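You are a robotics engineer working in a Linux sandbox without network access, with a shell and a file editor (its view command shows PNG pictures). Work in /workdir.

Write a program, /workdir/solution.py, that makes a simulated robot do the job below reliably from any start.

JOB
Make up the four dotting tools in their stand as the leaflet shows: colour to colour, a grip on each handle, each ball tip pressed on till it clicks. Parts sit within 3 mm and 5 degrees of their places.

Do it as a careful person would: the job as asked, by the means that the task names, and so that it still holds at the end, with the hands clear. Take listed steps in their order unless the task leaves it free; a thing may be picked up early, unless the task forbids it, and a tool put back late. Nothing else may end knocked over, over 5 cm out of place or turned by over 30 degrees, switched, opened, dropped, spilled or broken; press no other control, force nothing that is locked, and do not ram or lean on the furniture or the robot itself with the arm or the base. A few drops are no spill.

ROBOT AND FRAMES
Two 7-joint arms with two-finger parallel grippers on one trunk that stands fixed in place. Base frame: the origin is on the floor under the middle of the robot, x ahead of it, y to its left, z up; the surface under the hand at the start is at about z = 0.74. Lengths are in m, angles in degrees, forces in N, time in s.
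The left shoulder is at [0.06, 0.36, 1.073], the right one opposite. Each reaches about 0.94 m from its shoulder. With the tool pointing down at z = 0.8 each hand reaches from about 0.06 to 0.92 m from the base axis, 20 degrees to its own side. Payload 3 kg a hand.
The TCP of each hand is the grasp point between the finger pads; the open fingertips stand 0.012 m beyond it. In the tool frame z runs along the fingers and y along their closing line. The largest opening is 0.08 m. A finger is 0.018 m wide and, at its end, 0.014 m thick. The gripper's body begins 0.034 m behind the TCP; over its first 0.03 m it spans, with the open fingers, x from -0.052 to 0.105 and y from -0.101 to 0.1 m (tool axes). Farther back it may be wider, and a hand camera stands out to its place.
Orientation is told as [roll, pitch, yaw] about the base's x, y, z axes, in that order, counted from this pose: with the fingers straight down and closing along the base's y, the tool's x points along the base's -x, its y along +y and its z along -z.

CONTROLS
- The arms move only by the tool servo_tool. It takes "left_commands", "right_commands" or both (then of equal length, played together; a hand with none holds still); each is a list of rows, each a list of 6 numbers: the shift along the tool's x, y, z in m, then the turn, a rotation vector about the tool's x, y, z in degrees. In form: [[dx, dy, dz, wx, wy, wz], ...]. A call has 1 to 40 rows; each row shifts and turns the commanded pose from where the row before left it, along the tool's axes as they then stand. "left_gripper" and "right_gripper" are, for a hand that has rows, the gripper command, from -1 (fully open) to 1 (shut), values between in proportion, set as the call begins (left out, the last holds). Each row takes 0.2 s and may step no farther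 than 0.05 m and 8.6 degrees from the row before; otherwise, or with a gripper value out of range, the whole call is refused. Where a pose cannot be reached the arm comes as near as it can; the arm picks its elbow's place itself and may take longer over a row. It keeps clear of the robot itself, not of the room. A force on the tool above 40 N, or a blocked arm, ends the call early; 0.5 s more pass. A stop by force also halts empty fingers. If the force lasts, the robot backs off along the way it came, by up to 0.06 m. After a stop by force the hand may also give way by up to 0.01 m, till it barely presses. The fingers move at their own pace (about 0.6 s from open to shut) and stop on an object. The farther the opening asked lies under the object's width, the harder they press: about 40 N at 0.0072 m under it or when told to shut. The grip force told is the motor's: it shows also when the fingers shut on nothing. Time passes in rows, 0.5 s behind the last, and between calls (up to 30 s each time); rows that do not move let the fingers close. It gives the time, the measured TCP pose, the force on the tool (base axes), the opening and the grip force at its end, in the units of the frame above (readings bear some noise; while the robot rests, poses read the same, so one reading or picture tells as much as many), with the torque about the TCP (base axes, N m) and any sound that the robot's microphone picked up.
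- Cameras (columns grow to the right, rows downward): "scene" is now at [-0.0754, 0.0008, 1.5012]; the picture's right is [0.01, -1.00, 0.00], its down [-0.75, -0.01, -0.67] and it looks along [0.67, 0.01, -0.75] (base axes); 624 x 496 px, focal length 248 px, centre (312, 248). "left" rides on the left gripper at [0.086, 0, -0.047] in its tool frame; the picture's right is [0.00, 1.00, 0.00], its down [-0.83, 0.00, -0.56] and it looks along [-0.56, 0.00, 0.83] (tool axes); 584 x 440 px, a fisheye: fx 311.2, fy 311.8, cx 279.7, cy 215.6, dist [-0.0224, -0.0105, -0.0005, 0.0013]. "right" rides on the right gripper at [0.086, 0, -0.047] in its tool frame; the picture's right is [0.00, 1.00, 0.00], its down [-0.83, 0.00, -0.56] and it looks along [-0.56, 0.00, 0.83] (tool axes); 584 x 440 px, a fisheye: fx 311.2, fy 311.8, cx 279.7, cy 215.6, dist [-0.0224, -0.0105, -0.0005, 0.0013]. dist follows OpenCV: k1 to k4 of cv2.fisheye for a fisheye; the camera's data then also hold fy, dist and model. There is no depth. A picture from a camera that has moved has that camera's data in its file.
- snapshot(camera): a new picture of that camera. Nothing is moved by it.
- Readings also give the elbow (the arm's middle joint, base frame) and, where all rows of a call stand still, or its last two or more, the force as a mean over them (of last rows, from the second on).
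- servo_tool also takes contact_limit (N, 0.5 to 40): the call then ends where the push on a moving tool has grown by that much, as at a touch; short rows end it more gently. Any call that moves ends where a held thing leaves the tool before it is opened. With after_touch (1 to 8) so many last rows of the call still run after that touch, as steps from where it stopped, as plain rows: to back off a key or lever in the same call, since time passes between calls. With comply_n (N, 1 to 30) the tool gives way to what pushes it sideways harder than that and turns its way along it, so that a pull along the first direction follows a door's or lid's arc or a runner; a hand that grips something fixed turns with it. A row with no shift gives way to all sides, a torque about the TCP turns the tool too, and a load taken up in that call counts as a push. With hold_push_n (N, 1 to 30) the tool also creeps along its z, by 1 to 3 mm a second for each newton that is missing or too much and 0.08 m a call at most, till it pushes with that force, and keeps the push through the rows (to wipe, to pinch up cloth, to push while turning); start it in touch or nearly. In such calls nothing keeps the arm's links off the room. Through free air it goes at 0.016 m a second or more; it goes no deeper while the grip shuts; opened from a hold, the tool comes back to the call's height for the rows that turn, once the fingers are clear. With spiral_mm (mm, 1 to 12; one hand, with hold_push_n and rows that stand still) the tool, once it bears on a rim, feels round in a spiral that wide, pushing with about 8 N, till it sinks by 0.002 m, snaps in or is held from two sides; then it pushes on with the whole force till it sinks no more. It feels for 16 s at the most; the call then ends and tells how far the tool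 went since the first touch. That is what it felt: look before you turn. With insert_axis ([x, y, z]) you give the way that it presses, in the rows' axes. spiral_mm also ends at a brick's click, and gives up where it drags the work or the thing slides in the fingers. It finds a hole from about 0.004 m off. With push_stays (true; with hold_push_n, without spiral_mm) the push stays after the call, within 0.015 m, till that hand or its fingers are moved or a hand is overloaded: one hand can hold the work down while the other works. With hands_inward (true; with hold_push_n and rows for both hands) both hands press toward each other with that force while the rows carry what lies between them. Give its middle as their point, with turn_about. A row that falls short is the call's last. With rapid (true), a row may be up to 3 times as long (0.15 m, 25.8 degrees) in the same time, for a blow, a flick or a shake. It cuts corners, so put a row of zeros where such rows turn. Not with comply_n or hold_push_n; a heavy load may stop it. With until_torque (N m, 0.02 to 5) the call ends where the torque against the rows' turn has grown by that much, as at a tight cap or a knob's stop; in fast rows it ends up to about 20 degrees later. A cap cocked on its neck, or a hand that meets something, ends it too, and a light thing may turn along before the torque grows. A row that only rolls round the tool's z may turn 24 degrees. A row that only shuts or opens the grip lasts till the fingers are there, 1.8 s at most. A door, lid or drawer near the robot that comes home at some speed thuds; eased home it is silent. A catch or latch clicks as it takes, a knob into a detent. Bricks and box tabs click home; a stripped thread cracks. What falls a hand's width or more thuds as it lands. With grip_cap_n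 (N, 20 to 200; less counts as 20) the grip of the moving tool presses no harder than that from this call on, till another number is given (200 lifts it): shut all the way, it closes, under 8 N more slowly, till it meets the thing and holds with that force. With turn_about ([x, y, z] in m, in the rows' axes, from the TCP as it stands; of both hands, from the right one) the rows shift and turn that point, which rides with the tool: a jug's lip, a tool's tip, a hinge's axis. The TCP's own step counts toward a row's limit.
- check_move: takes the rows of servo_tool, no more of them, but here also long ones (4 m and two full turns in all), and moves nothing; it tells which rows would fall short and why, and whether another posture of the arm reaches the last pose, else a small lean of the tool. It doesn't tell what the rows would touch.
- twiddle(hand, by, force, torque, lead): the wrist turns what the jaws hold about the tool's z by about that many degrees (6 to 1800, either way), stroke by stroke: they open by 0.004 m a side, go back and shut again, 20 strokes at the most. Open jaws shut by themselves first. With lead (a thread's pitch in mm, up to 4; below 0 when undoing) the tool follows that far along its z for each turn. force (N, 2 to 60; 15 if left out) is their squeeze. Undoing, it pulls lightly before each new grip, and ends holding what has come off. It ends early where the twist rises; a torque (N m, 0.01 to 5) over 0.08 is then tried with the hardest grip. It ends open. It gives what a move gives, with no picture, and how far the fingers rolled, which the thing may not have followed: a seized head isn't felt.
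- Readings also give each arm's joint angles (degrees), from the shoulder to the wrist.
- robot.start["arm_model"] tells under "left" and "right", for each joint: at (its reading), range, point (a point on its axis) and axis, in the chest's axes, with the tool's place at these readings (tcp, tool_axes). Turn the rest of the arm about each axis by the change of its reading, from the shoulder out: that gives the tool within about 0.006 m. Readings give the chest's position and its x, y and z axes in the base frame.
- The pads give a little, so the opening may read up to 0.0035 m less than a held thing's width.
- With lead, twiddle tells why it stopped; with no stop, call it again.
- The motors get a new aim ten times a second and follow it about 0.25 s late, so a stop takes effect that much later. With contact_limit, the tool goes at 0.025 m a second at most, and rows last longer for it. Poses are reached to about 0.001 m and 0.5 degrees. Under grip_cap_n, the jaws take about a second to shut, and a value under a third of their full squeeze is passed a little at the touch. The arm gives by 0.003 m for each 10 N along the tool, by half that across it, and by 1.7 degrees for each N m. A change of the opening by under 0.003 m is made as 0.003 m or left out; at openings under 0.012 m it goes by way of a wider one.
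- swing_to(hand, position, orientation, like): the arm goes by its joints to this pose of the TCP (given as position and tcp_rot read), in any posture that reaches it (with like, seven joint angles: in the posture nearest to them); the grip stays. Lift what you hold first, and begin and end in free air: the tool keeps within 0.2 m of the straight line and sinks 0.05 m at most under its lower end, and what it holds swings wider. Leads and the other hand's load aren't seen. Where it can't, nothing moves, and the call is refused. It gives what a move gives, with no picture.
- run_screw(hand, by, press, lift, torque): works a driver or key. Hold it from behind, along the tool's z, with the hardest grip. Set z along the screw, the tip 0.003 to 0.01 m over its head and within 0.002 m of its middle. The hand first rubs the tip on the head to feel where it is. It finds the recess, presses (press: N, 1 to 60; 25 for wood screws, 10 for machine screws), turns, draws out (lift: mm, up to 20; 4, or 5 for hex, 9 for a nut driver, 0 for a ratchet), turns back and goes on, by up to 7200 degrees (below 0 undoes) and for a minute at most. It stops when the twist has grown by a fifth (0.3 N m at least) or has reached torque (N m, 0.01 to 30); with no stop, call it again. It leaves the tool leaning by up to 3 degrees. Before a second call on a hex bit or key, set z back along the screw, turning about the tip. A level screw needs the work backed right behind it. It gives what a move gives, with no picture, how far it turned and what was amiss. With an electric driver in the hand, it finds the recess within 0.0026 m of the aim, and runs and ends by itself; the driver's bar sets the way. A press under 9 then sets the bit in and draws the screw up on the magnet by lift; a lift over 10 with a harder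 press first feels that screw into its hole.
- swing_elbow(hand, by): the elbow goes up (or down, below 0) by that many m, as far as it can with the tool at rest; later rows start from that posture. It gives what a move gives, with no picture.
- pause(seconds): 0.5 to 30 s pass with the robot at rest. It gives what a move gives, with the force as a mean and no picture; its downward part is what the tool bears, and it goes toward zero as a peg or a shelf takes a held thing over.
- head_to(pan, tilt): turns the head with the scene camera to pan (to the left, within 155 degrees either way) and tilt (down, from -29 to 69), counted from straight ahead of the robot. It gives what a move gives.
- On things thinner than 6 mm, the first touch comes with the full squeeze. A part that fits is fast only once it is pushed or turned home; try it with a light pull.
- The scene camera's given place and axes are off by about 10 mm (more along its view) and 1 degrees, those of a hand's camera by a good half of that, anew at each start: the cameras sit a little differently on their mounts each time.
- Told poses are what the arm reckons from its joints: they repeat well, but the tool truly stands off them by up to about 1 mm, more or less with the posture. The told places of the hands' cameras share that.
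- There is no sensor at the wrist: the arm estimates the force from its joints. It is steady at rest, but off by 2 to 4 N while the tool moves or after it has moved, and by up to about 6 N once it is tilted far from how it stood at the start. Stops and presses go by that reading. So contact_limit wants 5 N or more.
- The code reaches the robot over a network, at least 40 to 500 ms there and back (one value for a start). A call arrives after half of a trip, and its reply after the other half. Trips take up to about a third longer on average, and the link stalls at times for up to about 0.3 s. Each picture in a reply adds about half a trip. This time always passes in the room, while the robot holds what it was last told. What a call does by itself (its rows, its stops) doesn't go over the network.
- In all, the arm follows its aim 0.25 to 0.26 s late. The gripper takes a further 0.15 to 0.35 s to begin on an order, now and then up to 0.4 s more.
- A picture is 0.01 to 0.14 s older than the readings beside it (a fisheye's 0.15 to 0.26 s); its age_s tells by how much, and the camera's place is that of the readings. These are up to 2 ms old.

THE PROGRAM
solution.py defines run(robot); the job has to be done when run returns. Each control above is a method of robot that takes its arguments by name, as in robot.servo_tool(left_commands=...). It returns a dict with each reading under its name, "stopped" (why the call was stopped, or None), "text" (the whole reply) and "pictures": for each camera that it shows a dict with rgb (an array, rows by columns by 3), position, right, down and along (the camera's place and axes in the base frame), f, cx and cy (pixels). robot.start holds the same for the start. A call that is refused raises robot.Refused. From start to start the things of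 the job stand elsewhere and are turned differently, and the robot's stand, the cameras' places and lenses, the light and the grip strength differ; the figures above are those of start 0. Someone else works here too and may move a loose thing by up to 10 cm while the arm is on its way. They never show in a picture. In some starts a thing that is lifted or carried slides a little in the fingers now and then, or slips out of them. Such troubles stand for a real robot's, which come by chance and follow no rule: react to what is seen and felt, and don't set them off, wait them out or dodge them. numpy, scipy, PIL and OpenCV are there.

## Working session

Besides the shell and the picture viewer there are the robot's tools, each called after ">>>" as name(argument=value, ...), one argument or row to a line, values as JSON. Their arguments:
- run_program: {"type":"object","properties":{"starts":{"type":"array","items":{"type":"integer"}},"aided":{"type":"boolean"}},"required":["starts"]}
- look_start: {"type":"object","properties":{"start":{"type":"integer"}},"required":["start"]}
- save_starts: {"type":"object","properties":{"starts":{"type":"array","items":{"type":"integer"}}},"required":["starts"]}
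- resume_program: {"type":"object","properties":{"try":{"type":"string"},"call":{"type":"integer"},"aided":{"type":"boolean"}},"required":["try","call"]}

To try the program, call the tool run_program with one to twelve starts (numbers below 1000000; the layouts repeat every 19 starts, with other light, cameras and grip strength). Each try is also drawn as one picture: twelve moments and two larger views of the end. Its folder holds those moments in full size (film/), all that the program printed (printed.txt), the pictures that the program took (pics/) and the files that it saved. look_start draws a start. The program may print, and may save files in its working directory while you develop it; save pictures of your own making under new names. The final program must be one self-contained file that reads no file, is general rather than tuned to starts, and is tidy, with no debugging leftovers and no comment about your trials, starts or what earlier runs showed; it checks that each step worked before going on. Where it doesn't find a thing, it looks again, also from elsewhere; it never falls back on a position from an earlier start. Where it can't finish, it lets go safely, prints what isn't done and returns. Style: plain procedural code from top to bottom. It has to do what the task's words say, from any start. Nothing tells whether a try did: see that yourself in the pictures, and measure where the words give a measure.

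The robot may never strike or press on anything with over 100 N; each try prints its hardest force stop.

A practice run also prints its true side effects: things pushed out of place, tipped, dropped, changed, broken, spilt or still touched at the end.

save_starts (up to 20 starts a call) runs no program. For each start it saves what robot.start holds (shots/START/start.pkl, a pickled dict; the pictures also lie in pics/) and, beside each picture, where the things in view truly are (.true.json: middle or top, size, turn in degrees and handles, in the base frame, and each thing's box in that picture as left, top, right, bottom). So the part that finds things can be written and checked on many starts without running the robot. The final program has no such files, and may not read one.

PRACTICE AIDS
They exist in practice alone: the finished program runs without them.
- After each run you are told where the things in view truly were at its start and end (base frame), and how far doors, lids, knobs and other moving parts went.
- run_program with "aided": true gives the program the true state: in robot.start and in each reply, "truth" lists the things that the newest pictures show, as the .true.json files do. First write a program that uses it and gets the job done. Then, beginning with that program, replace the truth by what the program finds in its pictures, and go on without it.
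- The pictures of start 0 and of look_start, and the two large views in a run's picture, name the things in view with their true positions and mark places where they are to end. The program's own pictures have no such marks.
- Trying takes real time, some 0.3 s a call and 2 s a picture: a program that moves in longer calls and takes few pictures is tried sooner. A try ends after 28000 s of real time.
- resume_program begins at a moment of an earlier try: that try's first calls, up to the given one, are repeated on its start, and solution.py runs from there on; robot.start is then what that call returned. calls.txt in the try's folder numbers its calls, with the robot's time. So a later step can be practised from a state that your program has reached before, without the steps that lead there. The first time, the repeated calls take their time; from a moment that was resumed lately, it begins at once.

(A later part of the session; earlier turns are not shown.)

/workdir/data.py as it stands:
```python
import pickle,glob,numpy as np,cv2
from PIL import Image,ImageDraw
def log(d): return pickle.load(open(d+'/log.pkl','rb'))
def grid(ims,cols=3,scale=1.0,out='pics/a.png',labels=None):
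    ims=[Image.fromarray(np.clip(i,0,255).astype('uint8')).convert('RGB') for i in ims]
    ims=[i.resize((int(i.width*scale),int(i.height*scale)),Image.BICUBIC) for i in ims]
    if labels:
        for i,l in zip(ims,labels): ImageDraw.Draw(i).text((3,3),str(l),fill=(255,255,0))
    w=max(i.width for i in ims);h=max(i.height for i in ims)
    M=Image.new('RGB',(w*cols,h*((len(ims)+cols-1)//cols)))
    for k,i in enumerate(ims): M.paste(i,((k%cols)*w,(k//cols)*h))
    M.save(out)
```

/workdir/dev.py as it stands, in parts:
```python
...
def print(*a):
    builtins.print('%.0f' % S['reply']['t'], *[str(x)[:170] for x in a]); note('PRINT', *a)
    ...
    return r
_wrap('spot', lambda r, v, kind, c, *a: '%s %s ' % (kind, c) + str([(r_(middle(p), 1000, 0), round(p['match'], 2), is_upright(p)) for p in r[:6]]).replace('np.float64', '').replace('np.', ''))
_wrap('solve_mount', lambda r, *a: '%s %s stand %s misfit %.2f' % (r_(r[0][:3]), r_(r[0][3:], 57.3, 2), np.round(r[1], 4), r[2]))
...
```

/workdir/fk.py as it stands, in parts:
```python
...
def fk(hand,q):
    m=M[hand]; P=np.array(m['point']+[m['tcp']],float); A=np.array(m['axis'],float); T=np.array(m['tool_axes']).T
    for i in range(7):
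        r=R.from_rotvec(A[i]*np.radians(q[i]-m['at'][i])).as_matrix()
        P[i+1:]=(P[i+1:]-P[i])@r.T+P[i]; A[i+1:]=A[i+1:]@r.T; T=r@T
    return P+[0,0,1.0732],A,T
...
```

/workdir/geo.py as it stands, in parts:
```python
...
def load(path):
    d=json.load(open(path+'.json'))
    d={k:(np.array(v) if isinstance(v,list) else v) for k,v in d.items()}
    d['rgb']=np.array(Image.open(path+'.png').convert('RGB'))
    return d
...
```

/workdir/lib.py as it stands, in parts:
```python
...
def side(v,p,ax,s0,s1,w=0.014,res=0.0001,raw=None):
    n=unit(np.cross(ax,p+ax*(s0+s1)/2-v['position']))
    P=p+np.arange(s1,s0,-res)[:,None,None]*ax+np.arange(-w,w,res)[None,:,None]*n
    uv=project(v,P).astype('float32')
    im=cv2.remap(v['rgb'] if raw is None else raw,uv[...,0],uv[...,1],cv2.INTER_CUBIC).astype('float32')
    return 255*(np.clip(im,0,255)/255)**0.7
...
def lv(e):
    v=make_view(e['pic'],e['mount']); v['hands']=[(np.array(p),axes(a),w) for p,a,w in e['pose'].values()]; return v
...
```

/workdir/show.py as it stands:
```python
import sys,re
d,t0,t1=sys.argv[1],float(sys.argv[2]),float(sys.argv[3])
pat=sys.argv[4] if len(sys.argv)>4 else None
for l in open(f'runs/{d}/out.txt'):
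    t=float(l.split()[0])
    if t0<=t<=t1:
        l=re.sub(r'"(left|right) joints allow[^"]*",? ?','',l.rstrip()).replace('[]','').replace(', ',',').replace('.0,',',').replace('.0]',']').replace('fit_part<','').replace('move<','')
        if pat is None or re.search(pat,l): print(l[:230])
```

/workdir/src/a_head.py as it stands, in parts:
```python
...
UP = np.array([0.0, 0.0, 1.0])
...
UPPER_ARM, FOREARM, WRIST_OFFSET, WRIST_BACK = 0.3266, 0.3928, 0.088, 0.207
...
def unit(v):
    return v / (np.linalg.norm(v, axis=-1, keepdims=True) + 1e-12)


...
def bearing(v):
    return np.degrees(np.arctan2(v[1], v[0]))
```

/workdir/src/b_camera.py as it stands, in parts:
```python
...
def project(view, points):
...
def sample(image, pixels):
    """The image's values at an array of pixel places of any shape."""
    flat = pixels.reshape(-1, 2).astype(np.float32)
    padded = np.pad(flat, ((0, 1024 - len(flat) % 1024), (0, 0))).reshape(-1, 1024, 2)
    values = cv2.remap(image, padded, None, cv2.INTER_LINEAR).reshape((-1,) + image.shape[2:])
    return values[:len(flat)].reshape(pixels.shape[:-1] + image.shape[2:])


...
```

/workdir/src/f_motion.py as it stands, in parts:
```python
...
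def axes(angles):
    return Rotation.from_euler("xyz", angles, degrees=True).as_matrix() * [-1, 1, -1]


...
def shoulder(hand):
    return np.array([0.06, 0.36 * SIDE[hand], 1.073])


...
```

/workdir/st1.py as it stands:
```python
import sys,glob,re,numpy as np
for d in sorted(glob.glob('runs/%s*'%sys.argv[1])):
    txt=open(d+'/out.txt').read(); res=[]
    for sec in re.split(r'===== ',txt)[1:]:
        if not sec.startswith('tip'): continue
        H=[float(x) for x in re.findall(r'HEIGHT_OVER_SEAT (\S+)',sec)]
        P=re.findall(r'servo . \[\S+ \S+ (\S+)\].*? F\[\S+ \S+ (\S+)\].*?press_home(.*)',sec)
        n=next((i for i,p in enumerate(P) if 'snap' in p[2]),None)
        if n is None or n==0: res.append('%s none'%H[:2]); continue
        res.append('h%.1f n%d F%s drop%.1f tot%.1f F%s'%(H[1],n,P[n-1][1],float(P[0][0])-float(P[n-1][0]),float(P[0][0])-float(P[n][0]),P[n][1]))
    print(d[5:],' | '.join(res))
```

View /workdir/start0/pics/000_scene.png

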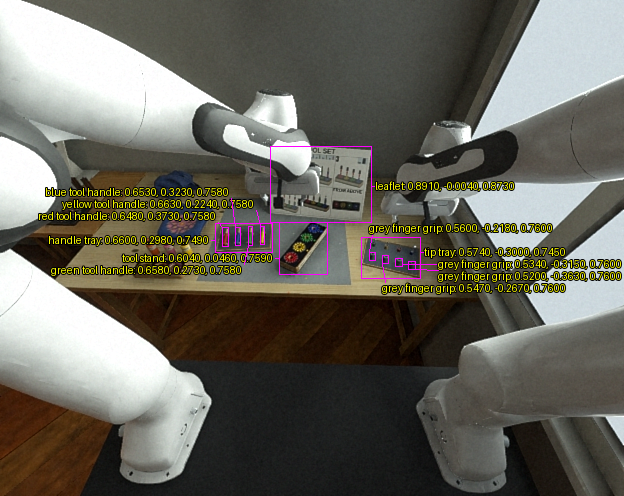

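```bash
cd /workdir; cat > t11.py <<'E'
from lib import *
ims=[]
for d in ('runs/011_start21','runs/011_start14'):
    L=log(d)
    idx=[i for i,e in enumerate(L) if 'lookouts' in e['tag']]
    print(d,[(i,L[i]['hand'],np.round(L[i]['pose'][L[i]['hand']][0],2).tolist()) for i in idx][:14])
    seen=set()
    for i in idx:
        k=tuple(np.round(L[i]['pose'][L[i]['hand']][0],1))
        if k not in seen and len(seen)<3: seen.add(k); ims.append(L[i]['pic']['rgb'])
grid(ims,3)
E
python3 t11.py
```

```text
runs/011_start21 [(0, 'left', [0.62, 0.01, 0.96]), (10, 'left', [0.6, 0.48, 0.96]), (22, 'left', [0.62, 0.27, 0.96]), (34, 'left', [0.5, 0.15, 0.96]), (46, 'left', [0.5, 0.15, 0.96]), (58, 'right', [0.6, -0.46, 0.96]), (67, 'right', [0.62, -0.29, 0.96]), (74, 'right', [0.62, -0.29, 0.96]), (81, 'right', [0.62, -0.29, 0.96]), (88, 'right', [0.6, -0.46, 0.96]), (95, 'right', [0.62, -0.29, 0.96]), (96, 'right', [0.6, -0.46, 0.96]), (103, 'right', [0.62, -0.29, 0.96]), (107, 'right', [0.62, -0.29, 0.96])]
runs/011_start14 [(0, 'left', [0.62, 0.01, 0.96]), (10, 'left', [0.6, 0.48, 0.96]), (22, 'left', [0.74, 0.3, 0.96]), (34, 'left', [0.74, 0.3, 0.96]), (46, 'left', [0.74, 0.3, 0.96]), (58, 'right', [0.6, -0.46, 0.96]), (65, 'right', [0.62, -0.29, 0.96]), (72, 'right', [0.62, -0.29, 0.96]), (79, 'right', [0.5, -0.15, 0.96]), (86, 'right', [0.6, -0.46, 0.96]), (93, 'right', [0.74, -0.3, 0.96]), (100, 'right', [0.74, -0.3, 0.96]), (107, 'right', [0.62, -0.29, 0.96])]
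```

View /workdir/pics/a.png

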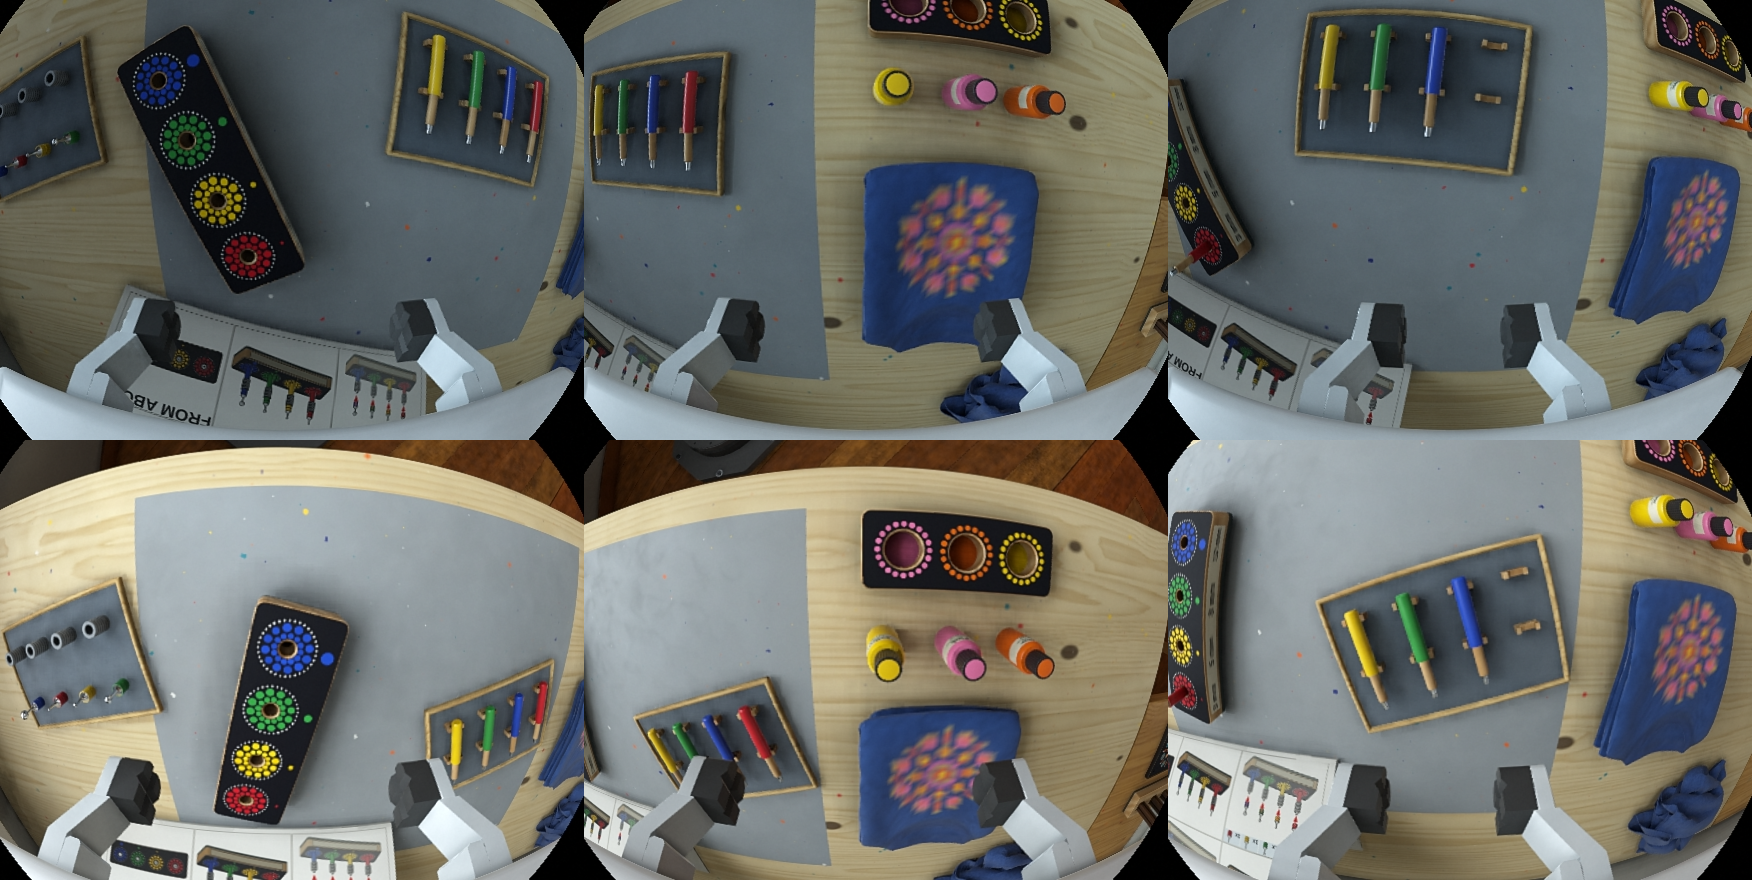

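```bash
cd /workdir; cat > t12.py <<'E'
from lib import *
import fk as F
rows=[]
for d in sorted(glob.glob('runs/01[01]*')):
    for t,h,p,a,q,tag,l in F.rows(d[5:]):
        if h!='right': continue
        P,A,T=F.fk(h,q); fr=axes(a); span=p/1000-WRIST_BACK*fr[:,2]-shoulder(h)
        n=unit(np.cross(UP,span)); lean=np.degrees(np.arcsin(fr[:,2]@n))
        e=P[3]-shoulder(h); u=np.cross(unit(span),n); sw=np.degrees(np.arctan2(-e@n,e@u))
        rows.append((P[3][1],P[4][1],P[6][1],bearing(span),np.linalg.norm(span),lean,sw,q[6],q[4],q[5],d[-2:],t,tag.split('<')[-1]+'/'+tag.split('<')[-2] if '<' in tag else tag))
rows.sort()
last=set()
for r in rows[:400]:
    k=(r[10],round(r[11]/25))
    if k in last: continue
    last.add(k)
    if len(last)<32: print('elb %.3f wr %.3f j7 %.3f bear %4.0f dist %.2f lean %3.0f swivel %3.0f q7 %4.0f q5 %4.0f q6 %3.0f'%r[:10],*r[10:])
R=np.array([r[:10] for r in rows],float)
for lo in range(-210,120,30):
    for la,lb in ((-90,-25),(-25,-8),(-8,8),(8,25),(25,90)):
        m=(R[:,7]>=lo)&(R[:,7]<lo+30)&(R[:,5]>=la)&(R[:,5]<lb)
        print('%14s'%('%d..%d(%d)'%(R[m,6].min(),R[m,6].max(),m.sum()) if m.any() else '-'),end=' ')
    print(' q7',lo)
E
python3 t12.py
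```

```text
elb -0.500 wr -0.198 j7 -0.082 bear   20 dist 0.59 lean  42 swivel  66 q7  -50 q5  -38 q6  29 t3 239.4 fit_on/recover
elb -0.500 wr -0.198 j7 -0.082 bear   20 dist 0.59 lean  42 swivel  66 q7  -50 q5  -38 q6  29 t3 229.1 bring/hand_over
elb -0.484 wr -0.212 j7 -0.113 bear   17 dist 0.59 lean  43 swivel  49 q7  -68 q5  -10 q6  27 t3 126.8 bring/hand_over
elb -0.463 wr -0.166 j7 -0.056 bear   26 dist 0.51 lean  38 swivel  46 q7  -56 q5  -17 q6  11 12 128.8 fit_on/recover
elb -0.452 wr -0.171 j7 -0.071 bear   21 dist 0.60 lean  42 swivel  49 q7  -67 q5  -11 q6  22 t3 111.1 bring/hand_over
elb -0.406 wr -0.445 j7 -0.452 bear  -10 dist 0.61 lean  -2 swivel   4 q7   -5 q5   -7 q6  67 t3 781.5 sightings_of/lookouts
elb -0.400 wr -0.456 j7 -0.467 bear   -9 dist 0.61 lean  -3 swivel   3 q7   -6 q5   -5 q6  67 t3 416.0 sightings_of/lookouts
elb -0.396 wr -0.451 j7 -0.427 bear   -9 dist 0.75 lean  23 swivel  -4 q7   40 q5   27 q6  74 36 419.7 take/settle
elb -0.395 wr -0.387 j7 -0.326 bear    6 dist 0.60 lean -15 swivel  15 q7  -92 q5  -80 q6  15 t3 665.1 pick_up/take
elb -0.394 wr -0.410 j7 -0.412 bear   -6 dist 0.55 lean   0 swivel   5 q7   -2 q5   -6 q6  49 t3 164.1 fit_on/recover
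elb -0.386 wr -0.358 j7 -0.345 bear    1 dist 0.79 lean  -0 swivel  21 q7  -94 q5  -22 q6  72 t3 640.0 pick_up/take
elb -0.386 wr -0.344 j7 -0.325 bear    3 dist 0.79 lean   0 swivel  31 q7  -78 q5  -27 q6  63 t3 791.6 bring/pick_up
elb -0.385 wr -0.326 j7 -0.227 bear   12 dist 0.55 lean  -0 swivel  17 q7 -113 q5  -79 q6   2 t3 628.0 pick_up/rise
elb -0.383 wr -0.413 j7 -0.419 bear   -6 dist 0.56 lean   0 swivel   2 q7   -5 q5   -3 q6  48 36 155.8 lookouts/park
elb -0.382 wr -0.438 j7 -0.451 bear  -10 dist 0.61 lean  -3 swivel  -1 q7   -9 q5   -2 q6  67 21 418.7 sightings_of/lookouts
elb -0.382 wr -0.446 j7 -0.459 bear  -10 dist 0.61 lean  -2 swivel  -1 q7  -10 q5   -1 q6  66 21 381.1 sightings_of/lookouts
elb -0.381 wr -0.445 j7 -0.459 bear  -10 dist 0.61 lean  -3 swivel  -1 q7   -9 q5   -1 q6  66 36 410.5 sightings_of/lookouts
elb -0.381 wr -0.411 j7 -0.419 bear   -6 dist 0.55 lean   0 swivel   2 q7   -5 q5   -2 q6  48 21 43.1 lookouts/park
elb -0.381 wr -0.411 j7 -0.419 bear   -6 dist 0.56 lean  -0 swivel   2 q7   -5 q5   -2 q6  48 18 177.2 lookouts/park
elb -0.381 wr -0.411 j7 -0.418 bear   -6 dist 0.56 lean   0 swivel   2 q7   -5 q5   -2 q6  49 36 98.8 lookouts/park
elb -0.380 wr -0.445 j7 -0.459 bear  -10 dist 0.61 lean  -3 swivel  -2 q7  -10 q5   -1 q6  66 12 468.9 sightings_of/lookouts
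elb -0.380 wr -0.411 j7 -0.418 bear   -6 dist 0.56 lean   0 swivel   1 q7   -5 q5   -2 q6  48 11 98.1 lookouts/park
elb -0.380 wr -0.411 j7 -0.418 bear   -6 dist 0.56 lean   0 swivel   2 q7   -5 q5   -2 q6  49 18 115.1 lookouts/park
elb -0.380 wr -0.418 j7 -0.427 bear   -6 dist 0.56 lean   0 swivel   1 q7   -6 q5   -1 q6  48 t3 1032.4 recover/park
elb -0.379 wr -0.411 j7 -0.418 bear   -7 dist 0.56 lean   0 swivel   1 q7   -5 q5   -2 q6  48 15 115.8 lookouts/park
elb -0.379 wr -0.444 j7 -0.459 bear  -10 dist 0.61 lean  -2 swivel  -2 q7  -10 q5   -1 q6  67 18 439.3 sightings_of/lookouts
elb -0.379 wr -0.411 j7 -0.418 bear   -6 dist 0.56 lean   0 swivel   1 q7   -5 q5   -1 q6  49 12 42.7 lookouts/park
elb -0.378 wr -0.418 j7 -0.428 bear   -6 dist 0.56 lean  -0 swivel   1 q7   -6 q5   -1 q6  49 t3 604.3 lookouts/park
elb -0.378 wr -0.410 j7 -0.418 bear   -6 dist 0.55 lean   0 swivel   1 q7   -5 q5   -2 q6  48 15 182.4 lookouts/park
elb -0.378 wr -0.410 j7 -0.418 bear   -6 dist 0.56 lean   0 swivel   1 q7   -5 q5   -1 q6  49 10 45.6 lookouts/park
elb -0.378 wr -0.417 j7 -0.427 bear   -6 dist 0.56 lean   0 swivel   1 q7   -6 q5   -1 q6  48 19 42.6 lookouts/park
             -              -              -              -              -  q7 -210
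             -              -     17..71(80)              -              -  q7 -180
             -     24..42(68)    19..53(206)              -              -  q7 -150
             -     15..39(51)      17..22(4)              -        0..5(3)  q7 -120
    16..19(26)       0..17(7)     -6..30(15)              -      48..49(6)  q7 -90
             -      -3..8(24)   -14..22(111)              -     45..66(11)  q7 -60
             -      -4..-2(7)   -19..12(610)              -    -7..14(245)  q7 -30
             -              -  -23..28(1075)     -9..-1(10)              -  q7 0
             -              -    -24..26(81)    -14..14(40)    -10..-4(15)  q7 30
             -              -       0..5(14)              -      -6..-5(9)  q7 60
             -              -              -      -4..-3(2)              -  q7 90
```

```bash
cd /workdir; cat > t13.py <<'E'
from lib import *
Ls=pickle.load(open('layouts.pkl','rb'))
print(type(Ls)); L0=Ls[0]; print(type(L0)); 
for t in (L0 if isinstance(L0,list) else L0.values()): print(t if not isinstance(t,dict) else {k:(np.round(v,3).tolist() if not isinstance(v,str) else v) for k,v in t.items() if k in('name','centre','size','yaw')})
E
python3 t13.py | cut -c1-200
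```

```text
<class 'dict'>
<class 'dict'>
{'name': 'tool stand', 'centre': [0.604, 0.046, 0.759], 'size': [0.25, 0.08, 0.038], 'yaw': -28.0}
{'name': 'red tool handle', 'centre': [0.648, 0.373, 0.758], 'size': [0.013, 0.013, 0.101], 'yaw': 96.0}
{'name': 'grey finger grip', 'centre': [0.52, -0.363, 0.76], 'size': [0.018, 0.018, 0.029], 'yaw': -105.0}
{'name': 'yellow tool handle', 'centre': [0.663, 0.224, 0.758], 'size': [0.013, 0.013, 0.101], 'yaw': 96.0}
{'name': 'green tool handle', 'centre': [0.658, 0.273, 0.758], 'size': [0.013, 0.013, 0.101], 'yaw': 96.0}
{'name': 'blue tool handle', 'centre': [0.653, 0.323, 0.758], 'size': [0.013, 0.013, 0.101], 'yaw': 96.0}
{'name': 'red ball tip', 'centre': [0.601, -0.333, 0.763], 'size': [0.014, 0.014, 0.037], 'yaw': 75.0}
{'name': 'yellow ball tip', 'centre': [0.614, -0.285, 0.764], 'size': [0.014, 0.014, 0.039], 'yaw': 75.0}
{'name': 'green ball tip', 'centre': [0.627, -0.237, 0.766], 'size': [0.014, 0.014, 0.042], 'yaw': 75.0}
{'name': 'blue ball tip', 'centre': [0.588, -0.382, 0.768], 'size': [0.014, 0.014, 0.046], 'yaw': 75.0}
{'name': 'tip tray', 'centre': [0.574, -0.3, 0.745], 'size': [0.22, 0.15, 0.011], 'yaw': -105.0}
{'name': 'handle tray', 'centre': [0.66, 0.298, 0.749], 'size': [0.22, 0.15, 0.019], 'yaw': -84.0}
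{'name': 'leaflet', 'centre': [0.891, -0.004, 0.873], 'size': [0.42, 0.193, 0.265], 'yaw': -96.0}
{'name': 'yellow fabric paint', 'centre': [0.56, 0.5, 0.779], 'size': [0.03, 0.03, 0.078], 'yaw': -60.0}
{'name': 'pink fabric paint', 'centre': [0.56, 0.565, 0.779], 'size': [0.03, 0.03, 0.078], 'yaw': -75.0}
{'name': 'folded blue t-shirt', 'centre': [0.735, 0.566, 0.771], 'size': [0.189, 0.229, 0.021], 'yaw': -89.0}
```

```bash
cd /workdir; cat > t13.py <<'E'
from lib import *
Ls=pickle.load(open('layouts.pkl','rb'))
for k,L in Ls.items():
    T=list(L.values()) if isinstance(L,dict) else L
    H=[t for t in T if 'tool handle' in t['name']]; P=[t for t in T if 'paint' in t['name'] or 'holder' in t['name']]
    h=max(H,key=lambda t:t['centre'][1])
    G=[t for t in T if 'grip' in t['name'] or 'ball tip' in t['name']]
    lf=[t for t in T if t['name']=='leaflet']; st=[t for t in T if t['name']=='tool stand'][0]
    far=st['centre'][0]+0.125*abs(np.cos(np.radians(st['yaw'])))+0.04*abs(np.sin(np.radians(st['yaw'])))
    print(k,'H',np.round(h['centre'][:2],2),int(h['yaw']),'P',[np.round(t['centre'][:2],2).tolist() for t in P if t['centre'][1]<0.53],'G x %.2f..%.2f y %.2f..%.2f'%(min(t['centre'][0] for t in G),max(t['centre'][0] for t in G),min(t['centre'][1] for t in G),max(t['centre'][1] for t in G)),'stand',np.round(st['centre'][:2],2),int(st['yaw']),'far %.2f'%far,'leaf',lf and (np.round(lf[0]['centre'][:2],2),int(lf[0]['yaw'])))
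E
python3 t13.py | sed 's/array//' | cut -c1-200
```

```text
0 H [0.65 0.37] 96 P [[0.56, 0.5]] G x 0.52..0.63 y -0.38..-0.24 stand [0.6  0.05] -28 far 0.73 leaf (([ 0.89, -0.  ]), -96)
1 H [0.67 0.37] 80 P [[0.61, 0.5]] G x 0.57..0.67 y -0.37..-0.22 stand [0.74 0.04] -31 far 0.86 leaf (([1.  , 0.02]), -84)
2 H [0.53 0.3 ] 84 P [[0.51, 0.5]] G x 0.52..0.59 y -0.38..-0.22 stand [ 0.6  -0.06] -155 far 0.73 leaf (([ 0.9 , -0.01]), -107)
3 H [0.7  0.32] 93 P [[0.71, 0.5]] G x 0.78..0.85 y -0.34..-0.18 stand [0.87 0.02] 94 far 0.92 leaf (([ 1.04, -0.02]), -89)
4 H [0.72 0.25] 76 P [[0.56, 0.45], [0.56, 0.52]] G x 0.53..0.62 y -0.40..-0.25 stand [ 0.76 -0.14] 98 far 0.82 leaf (([ 0.94, -0.02]), -90)
5 H [0.71 0.36] 103 P [[0.61, 0.5]] G x 0.62..0.69 y -0.31..-0.15 stand [0.7  0.06] -19 far 0.83 leaf (([0.98, 0.05]), -82)
6 H [0.57 0.33] 67 P [[0.51, 0.45], [0.51, 0.52], [0.42, 0.52]] G x 0.51..0.60 y -0.45..-0.30 stand [ 0.67 -0.03] 89 far 0.71 leaf (([0.89, 0.  ]), -92)
7 H [0.6 0.3] 96 P [[0.61, 0.45], [0.61, 0.52], [0.52, 0.52]] G x 0.63..0.71 y -0.43..-0.28 stand [ 0.74 -0.03] 128 far 0.85 leaf (([ 1.  , -0.04]), -100)
8 H [0.53 0.34] 105 P [] G x 0.50..0.57 y -0.37..-0.21 stand [ 0.63 -0.02] 48 far 0.74 leaf (([ 0.89, -0.05]), -87)
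9 H [0.64 0.36] 121 P [[0.61, 0.5]] G x 0.57..0.70 y -0.35..-0.21 stand [0.72 0.05] 176 far 0.85 leaf (([0.97, 0.01]), -90)
10 H [0.63 0.33] 113 P [] G x 0.56..0.63 y -0.40..-0.24 stand [ 0.68 -0.01] -20 far 0.82 leaf []
11 H [0.64 0.37] 123 P [] G x 0.57..0.69 y -0.39..-0.26 stand [ 0.73 -0.03] 57 far 0.83 leaf []
12 H [0.51 0.36] 112 P [] G x 0.55..0.61 y -0.38..-0.21 stand [0.62 0.03] 155 far 0.75 leaf (([ 0.89, -0.01]), -87)
13 H [0.58 0.32] 112 P [[0.61, 0.5]] G x 0.60..0.70 y -0.39..-0.24 stand [ 0.79 -0.02] 105 far 0.86 leaf (([0.99, 0.05]), -87)
14 H [0.72 0.37] 106 P [[0.61, 0.5]] G x 0.64..0.71 y -0.32..-0.16 stand [0.72 0.  ] 166 far 0.85 leaf []
15 H [0.63 0.37] 77 P [[0.61, 0.5]] G x 0.66..0.72 y -0.32..-0.15 stand [0.7  0.06] 22 far 0.83 leaf []
16 H [0.74 0.32] 83 P [[0.66, 0.45], [0.66, 0.52], [0.57, 0.52]] G x 0.70..0.80 y -0.43..-0.28 stand [ 0.75 -0.04] 175 far 0.88 leaf (([1.03, 0.  ]), -80)
17 H [0.67 0.38] 96 P [[0.66, 0.5]] G x 0.67..0.78 y -0.39..-0.24 stand [0.74 0.02] 44 far 0.86 leaf (([1.04, 0.03]), -102)
18 H [0.79 0.37] 98 P [] G x 0.69..0.77 y -0.34..-0.18 stand [0.75 0.02] -27 far 0.88 leaf []
```

```bash
cd /workdir; cat > t11.py <<'E'
from lib import *
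ims=[]
for d,i in (('runs/011_start21',58),('runs/011_start14',58)):
    L=log(d); e=L[i]; v=lv(e); im=np.ascontiguousarray((255*(e['pic']['rgb']/255.)**0.7).astype('uint8'))
    for y,c in ((-0.5,(0,255,0)),(-0.55,(255,255,0)),(-0.6,(255,0,0))):
        for x in np.arange(0.3,1.0,0.02):
            q=project(v,np.array([x,y,0.74])); cv2.circle(im,tuple(q.astype(int)),1,c,-1)
    ims.append(im)
ims.append(np.array(Image.open('shots/6/pics/000_scene.png').convert('RGB')))
grid(ims,3)
E
ls shots | head -30 | tr '\n' ' '; ls shots/6 shots/6/pics; python3 t11.py
```

```text
0 1 10 11 12 13 14 15 16 17 18 2 3 4 5 6 7 8 9 shots/6:
pics
start.pkl

shots/6/pics:
000_left.json
000_left.png
000_left.true.json
000_right.json
000_right.png
000_right.true.json
000_scene.json
000_scene.png
000_scene.true.json
```

View /workdir/pics/a.png

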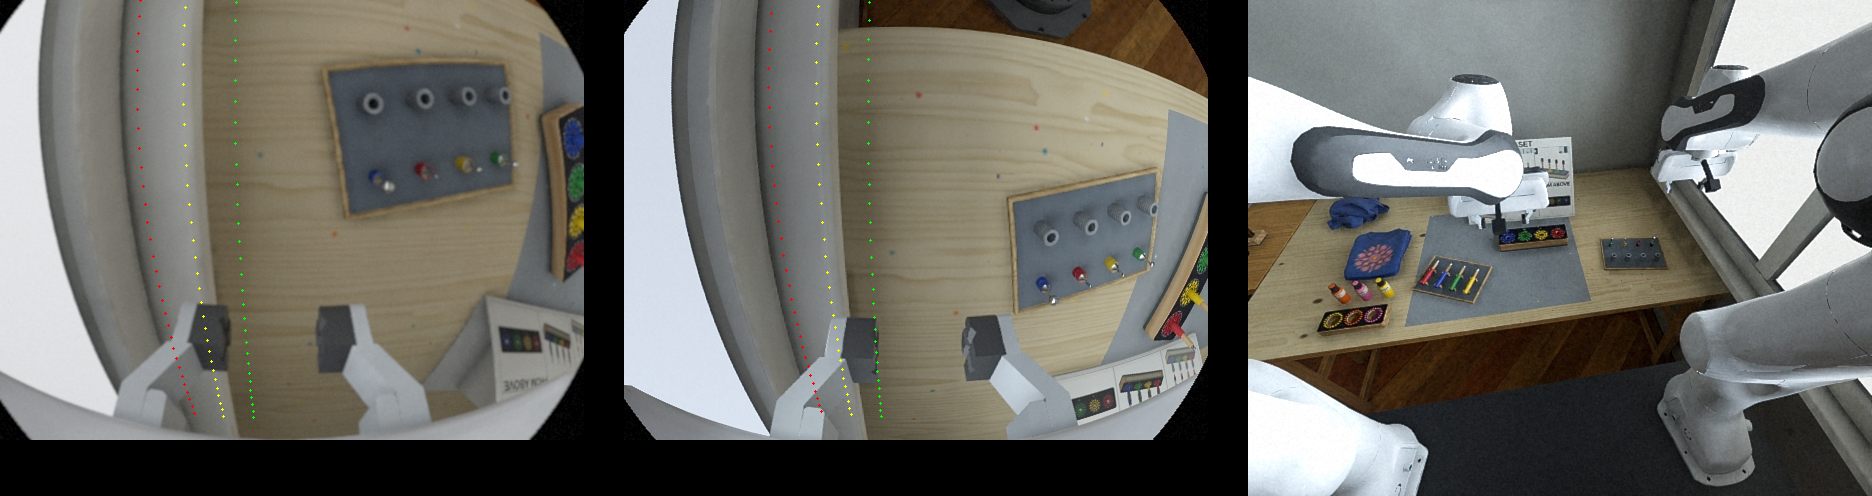

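```bash
cd /workdir; cat > t11.py <<'E'
from lib import *
ims=[];lab=[]
d='runs/011_start21'; L=log(d)
for i in (58,67,74):
    e=L[i]; v=lv(e); print(i,v['position'])
    # rays in the plane x = const, drawn as a profile over the y at table height
    ys=np.arange(-0.9,-0.4,0.001)
    P=np.stack(np.broadcast_arrays(np.arange(0.45,0.7,0.001)[:,None],ys[None],0.74),-1)
    im=sample(v['rgb'],project(v,P)); im=np.ascontiguousarray((255*(im/255)**0.7).astype('uint8'))
    for y in np.arange(-0.9,-0.4,0.05): cv2.putText(im,'%d'%round(-y*100),(int((y+0.9)*1000),12),0,0.4,(255,0,0)); cv2.line(im,(int(round((y+0.9)*1000)),0),(int(round((y+0.9)*1000)),25),(255,0,0))
    ims.append(im)
grid(ims[:2],1,2)
E
python3 t11.py
```

```text
58 [ 0.53 -0.46  1.03]
67 [ 0.55 -0.29  1.03]
74 [ 0.55 -0.29  1.03]
```

View /workdir/pics/a.png

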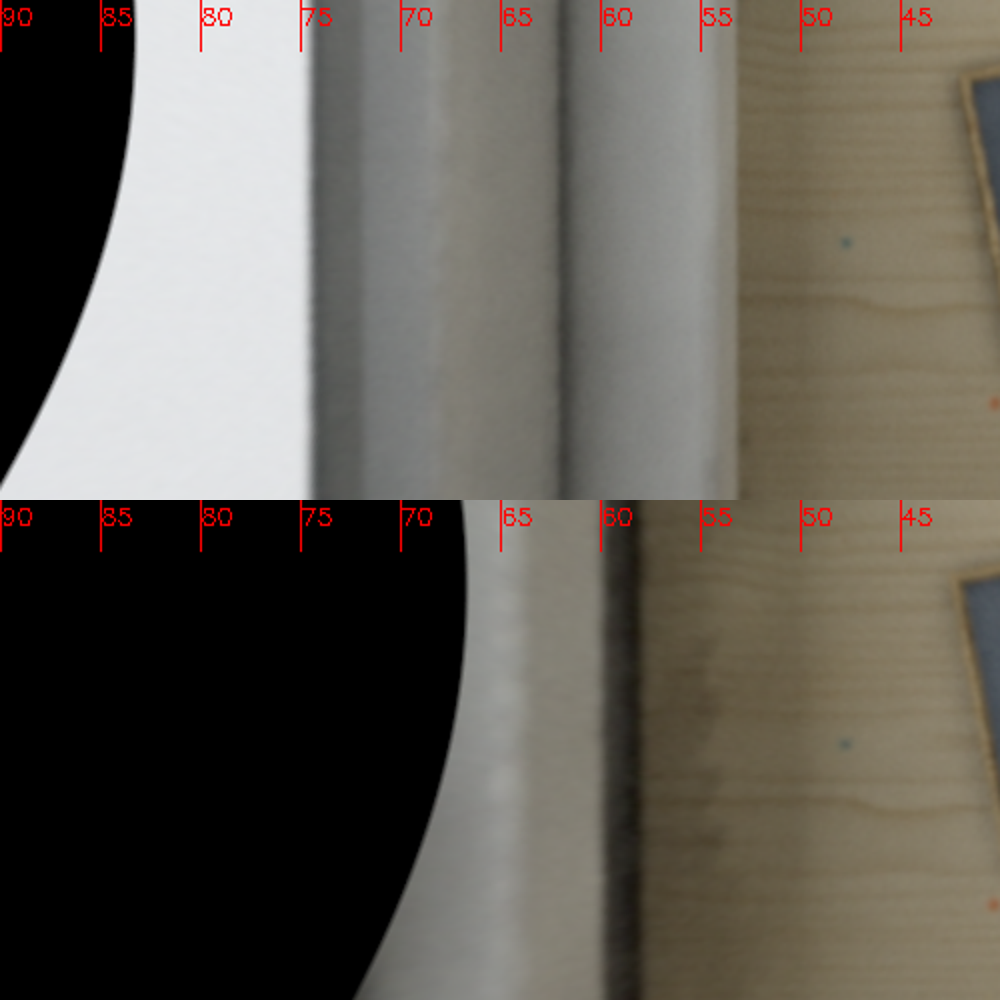

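```bash
cd /workdir; cat > t11.py <<'E'
from lib import *
for d in sorted(glob.glob('runs/01[01]*')):
    L=log(d); out=[]
    for e in L:
        p=e['pose'][e['hand']][0]
        if 'lookouts' in e['tag'] and p[1]<-0.44:
            v=lv(e); ys=np.arange(-0.40,-0.75,-0.001)
            for x0 in (0.5,0.6):
                P=np.stack(np.broadcast_arrays(np.arange(x0,x0+0.05,0.002)[:,None],ys[None],0.74),-1)
                im=np.median(sample(v['rgb'],project(v,P)),0); sat=(im[:,0]-im[:,2])/(im[:,0]+5)
                g=sat[:-6]-sat[6:]; g[ys[3:-3]>-0.48]=0; k=np.argmax(g); out.append(round(v['position'][1]+(ys[k+3]-v['position'][1])*0.714,3))
            break
    print(d,int(d.split('start')[1])%19,out)
E
python3 t11.py | sed 's/np.float64//g'
```

```text
runs/010_start3 3 []
runs/010_start7 7 [(-0.561), (-0.561)]
runs/011_start10 10 [(-0.562), (-0.562)]
runs/011_start11 11 [(-0.51), (-0.509)]
runs/011_start12 12 [(-0.511), (-0.512)]
runs/011_start14 14 [(-0.512), (-0.511)]
runs/011_start15 15 [(-0.51), (-0.511)]
runs/011_start18 18 [(-0.512), (-0.512)]
runs/011_start19 0 [(-0.508), (-0.509)]
runs/011_start20 1 [(-0.51), (-0.51)]
runs/011_start21 2 [(-0.511), (-0.511)]
runs/011_start3 3 [(-0.49), (-0.51)]
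runs/011_start36 17 [(-0.511), (-0.511)]
runs/011_start8 8 [(-0.657), (-0.657)]
```

```bash
cd /workdir; grep -h "feel_for_hole" runs/011*/out.txt | sed 's/"\(left\|right\) joints allow[^"]*",\? \?//g' | cut -c1-520 | head -4; grep -h -o "'[^']*sound[^']*'" runs/01*/out.txt | sort | uniq -c; grep -h -o "'[^']*\(snap\|click\|thud\|heard\)[^']*'" runs/0*/out.txt | sed 's/[0-9.]\+/N/g' | sort | uniq -c; python3 -c "
import pickle; s=pickle.load(open('shots/6/start.pkl','rb')); print(list(s))"
```

```text
 437.1   servo r [778.4, -33.4, 860.7] [0.0, 0.0, 24.2] j[26.0, 62.0, -3.0, 52.0, 3.0, 66.0, -1.0] F[-4.6, 3.0, 5.1] w13.3 move<feel_for_hole<press_home<seat ['the right tool went since the first touch: [0.0056, -0.0017, -0.0051]']
 512.3   servo r [711.2, -49.4, 856.0] [0.0, -0.1, 23.8] j[21.0, 45.0, 6.0, 84.0, -5.0, 51.0, 5.0] F[0.9, -0.7, 1.0] w13.2 move<feel_for_hole<press_home<seat ['the right tool went since the first touch: [0.0026, -0.0014, -0.0056]', 'heard: snap', 'stopped in row 3 (right hand): it sank and bears again, or is held from two sides; the commanded pose is now the measured one']
 567.3   servo r [536.1, 56.0, 857.8] [0.0, -0.2, 30.3] j[28.0, 31.0, 14.0, 109.0, -11.0, 41.0, 18.0] F[-1.8, 0.3, -0.1] w13.1 move<feel_for_hole<press_home<seat ['the right tool went since the first touch: [0.001, -0.0035, -0.0047]', 'heard: snap', 'hardest press of base, trunk or arm so far: 39 N', 'stopped in row 3 (right hand): it sank and bears again, or is held from two sides; the commanded pose is now the measured one']
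 105.1   servo r [782.9, 95.3, 829.6] [0.3, 29.9, -156.1] j[13.0, 71.0, 33.0, 59.0, -57.0, 33.0, -144.0] F[-1.0, 2.5, 2.1] w8.3 move<feel_for_hole<slide_home<seat ['the right tool went since the first touch: [0.0, 0.0003, -0.0252]', 'stopped in row 3 (right hand): it sank and bears again, or is held from two sides; the commanded pose is now the measured one']
     98 'heard: snap'
['stopped', 'text', 't', 'left_position', 'left_tcp_rot', 'left_contact_force', 'left_wrist_torque', 'left_grip_width', 'left_gripper_force', 'left_joint angles', 'left_elbow', 'right_position', 'right_tcp_rot', 'right_contact_force', 'right_wrist_torque', 'right_grip_width', 'right_gripper_force', 'right_joint angles', 'right_elbow', 'chest position', 'chest axes', 'head pan, tilt', 'pictures', 'arm_model']
```

```bash
cd /workdir; python3 show.py 011_start20 0 2000 '=====|PRINT' | head -30; python3 st1.py 011
```

```text
  45.6 ===== handle blue
 113.9 ===== handle green
 189.5 ===== handle yellow
 254.7 ===== handle red
 320.9 ===== grip blue
 365.5 ===== grip green
 417.1 ===== grip yellow
 456.8 ===== grip red
 491.6 ===== tip blue
 543.7 ===== tip green
 592.5 PRINT green tip: the tip does not click
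 635.0 PRINT green tip: the tip does not click
 672.5 PRINT green tip: the tip does not click
 709.6 PRINT green tip: the tip does not click
 749.7 PRINT green tip: the tip does not click
 779.7 ===== tip yellow
 796.2 PRINT yellow tip: the right hand did not get there
 862.0 ===== tip red
 920.3 PRINT Not done: green tip
011_start10 h8.4 n4 F6.9 drop7.1 tot9.7 F8.2 | h5.2 n5 F8.6 drop1.5 tot5.1 F7.0 | h6.7 n5 F8.3 drop3.0 tot7.1 F8.2 | h7.3 n6 F9.0 drop4.8 tot9.0 F7.5
011_start11 h4.7 n5 F10.7 drop1.1 tot5.5 F8.0 | h5.9 n5 F9.7 drop1.2 tot5.1 F6.7 | h8.2 n1 F-0.3 drop0.0 tot8.7 F1.0 | h7.6 n5 F11.2 drop2.3 tot6.3 F9.8
011_start12 h7.7 n7 F11.9 drop5.5 tot9.4 F8.6 | h4.2 n5 F10.5 drop1.3 tot5.4 F6.8 | h4.4 n5 F9.1 drop1.4 tot5.1 F8.3 | h8.3 n1 F-0.3 drop0.0 tot7.9 F-0.1
011_start14 h6.0 n6 F10.5 drop1.9 tot5.6 F9.4 | h4.5 n5 F11.4 drop1.3 tot5.1 F8.2 | h4.1 n5 F10.9 drop1.4 tot5.6 F7.9 | h3.9 n5 F8.3 drop1.4 tot5.2 F6.3
011_start15 h2.8 n6 F11.6 drop1.6 tot5.2 F8.5 | h3.9 n5 F11.9 drop1.1 tot5.0 F9.4 | h5.4 n5 F11.3 drop2.0 tot5.8 F7.1 | h4.7 n5 F10.1 drop1.5 tot5.6 F7.6
011_start18 h6.1 n5 F8.5 drop1.2 tot5.5 F6.8 | h5.3 n6 F8.9 drop1.5 tot5.6 F7.3 | h4.6 n6 F12.9 drop1.8 tot5.7 F10.0 | h6.2 n7 F11.0 drop5.4 tot9.1 F9.1
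011_start19 h5.2 n5 F10.4 drop1.3 tot5.6 F7.9 | h5.0 n5 F11.2 drop1.6 tot5.3 F7.9 | h4.9 n5 F9.9 drop1.6 tot5.4 F8.7 | h5.0 n5 F10.9 drop1.3 tot5.2 F7.4
011_start20 h5.7 n6 F10.7 drop3.1 tot7.2 F9.5 | [13.1, 8.0] none | h5.0 n5 F11.0 drop1.4 tot5.3 F11.2 | h5.0 n5 F10.6 drop1.8 tot6.1 F6.9
011_start21 h6.8 n7 F7.9 drop5.3 tot9.1 F6.2 | h4.6 n5 F7.7 drop1.6 tot5.2 F7.4 | h5.0 n5 F10.1 drop2.2 tot5.7 F6.8 | h5.8 n4 F6.6 drop1.3 tot5.2 F3.9
011_start3 h5.4 n6 F7.8 drop2.0 tot5.7 F6.0 | h4.2 n6 F11.8 drop1.8 tot5.9 F10.8 | h3.9 n6 F11.9 drop1.8 tot5.9 F10.2 | h6.4 n5 F11.9 drop3.4 tot7.5 F10.0
011_start36 h4.5 n5 F10.5 drop1.4 tot5.3 F9.3 | h4.9 n6 F7.6 drop2.3 tot5.5 F10.4 | h5.7 n5 F9.1 drop1.5 tot5.7 F7.1 | h5.2 n5 F9.7 drop1.5 tot5.5 F6.5
011_start8 h6.1 n5 F12.0 drop1.3 tot5.4 F11.3 | h5.6 n5 F9.5 drop1.7 tot5.8 F7.9 | h7.9 n6 F11.1 drop4.7 tot8.9 F10.2 | h5.7 n5 F13.1 drop1.8 tot5.8 F9.4
```

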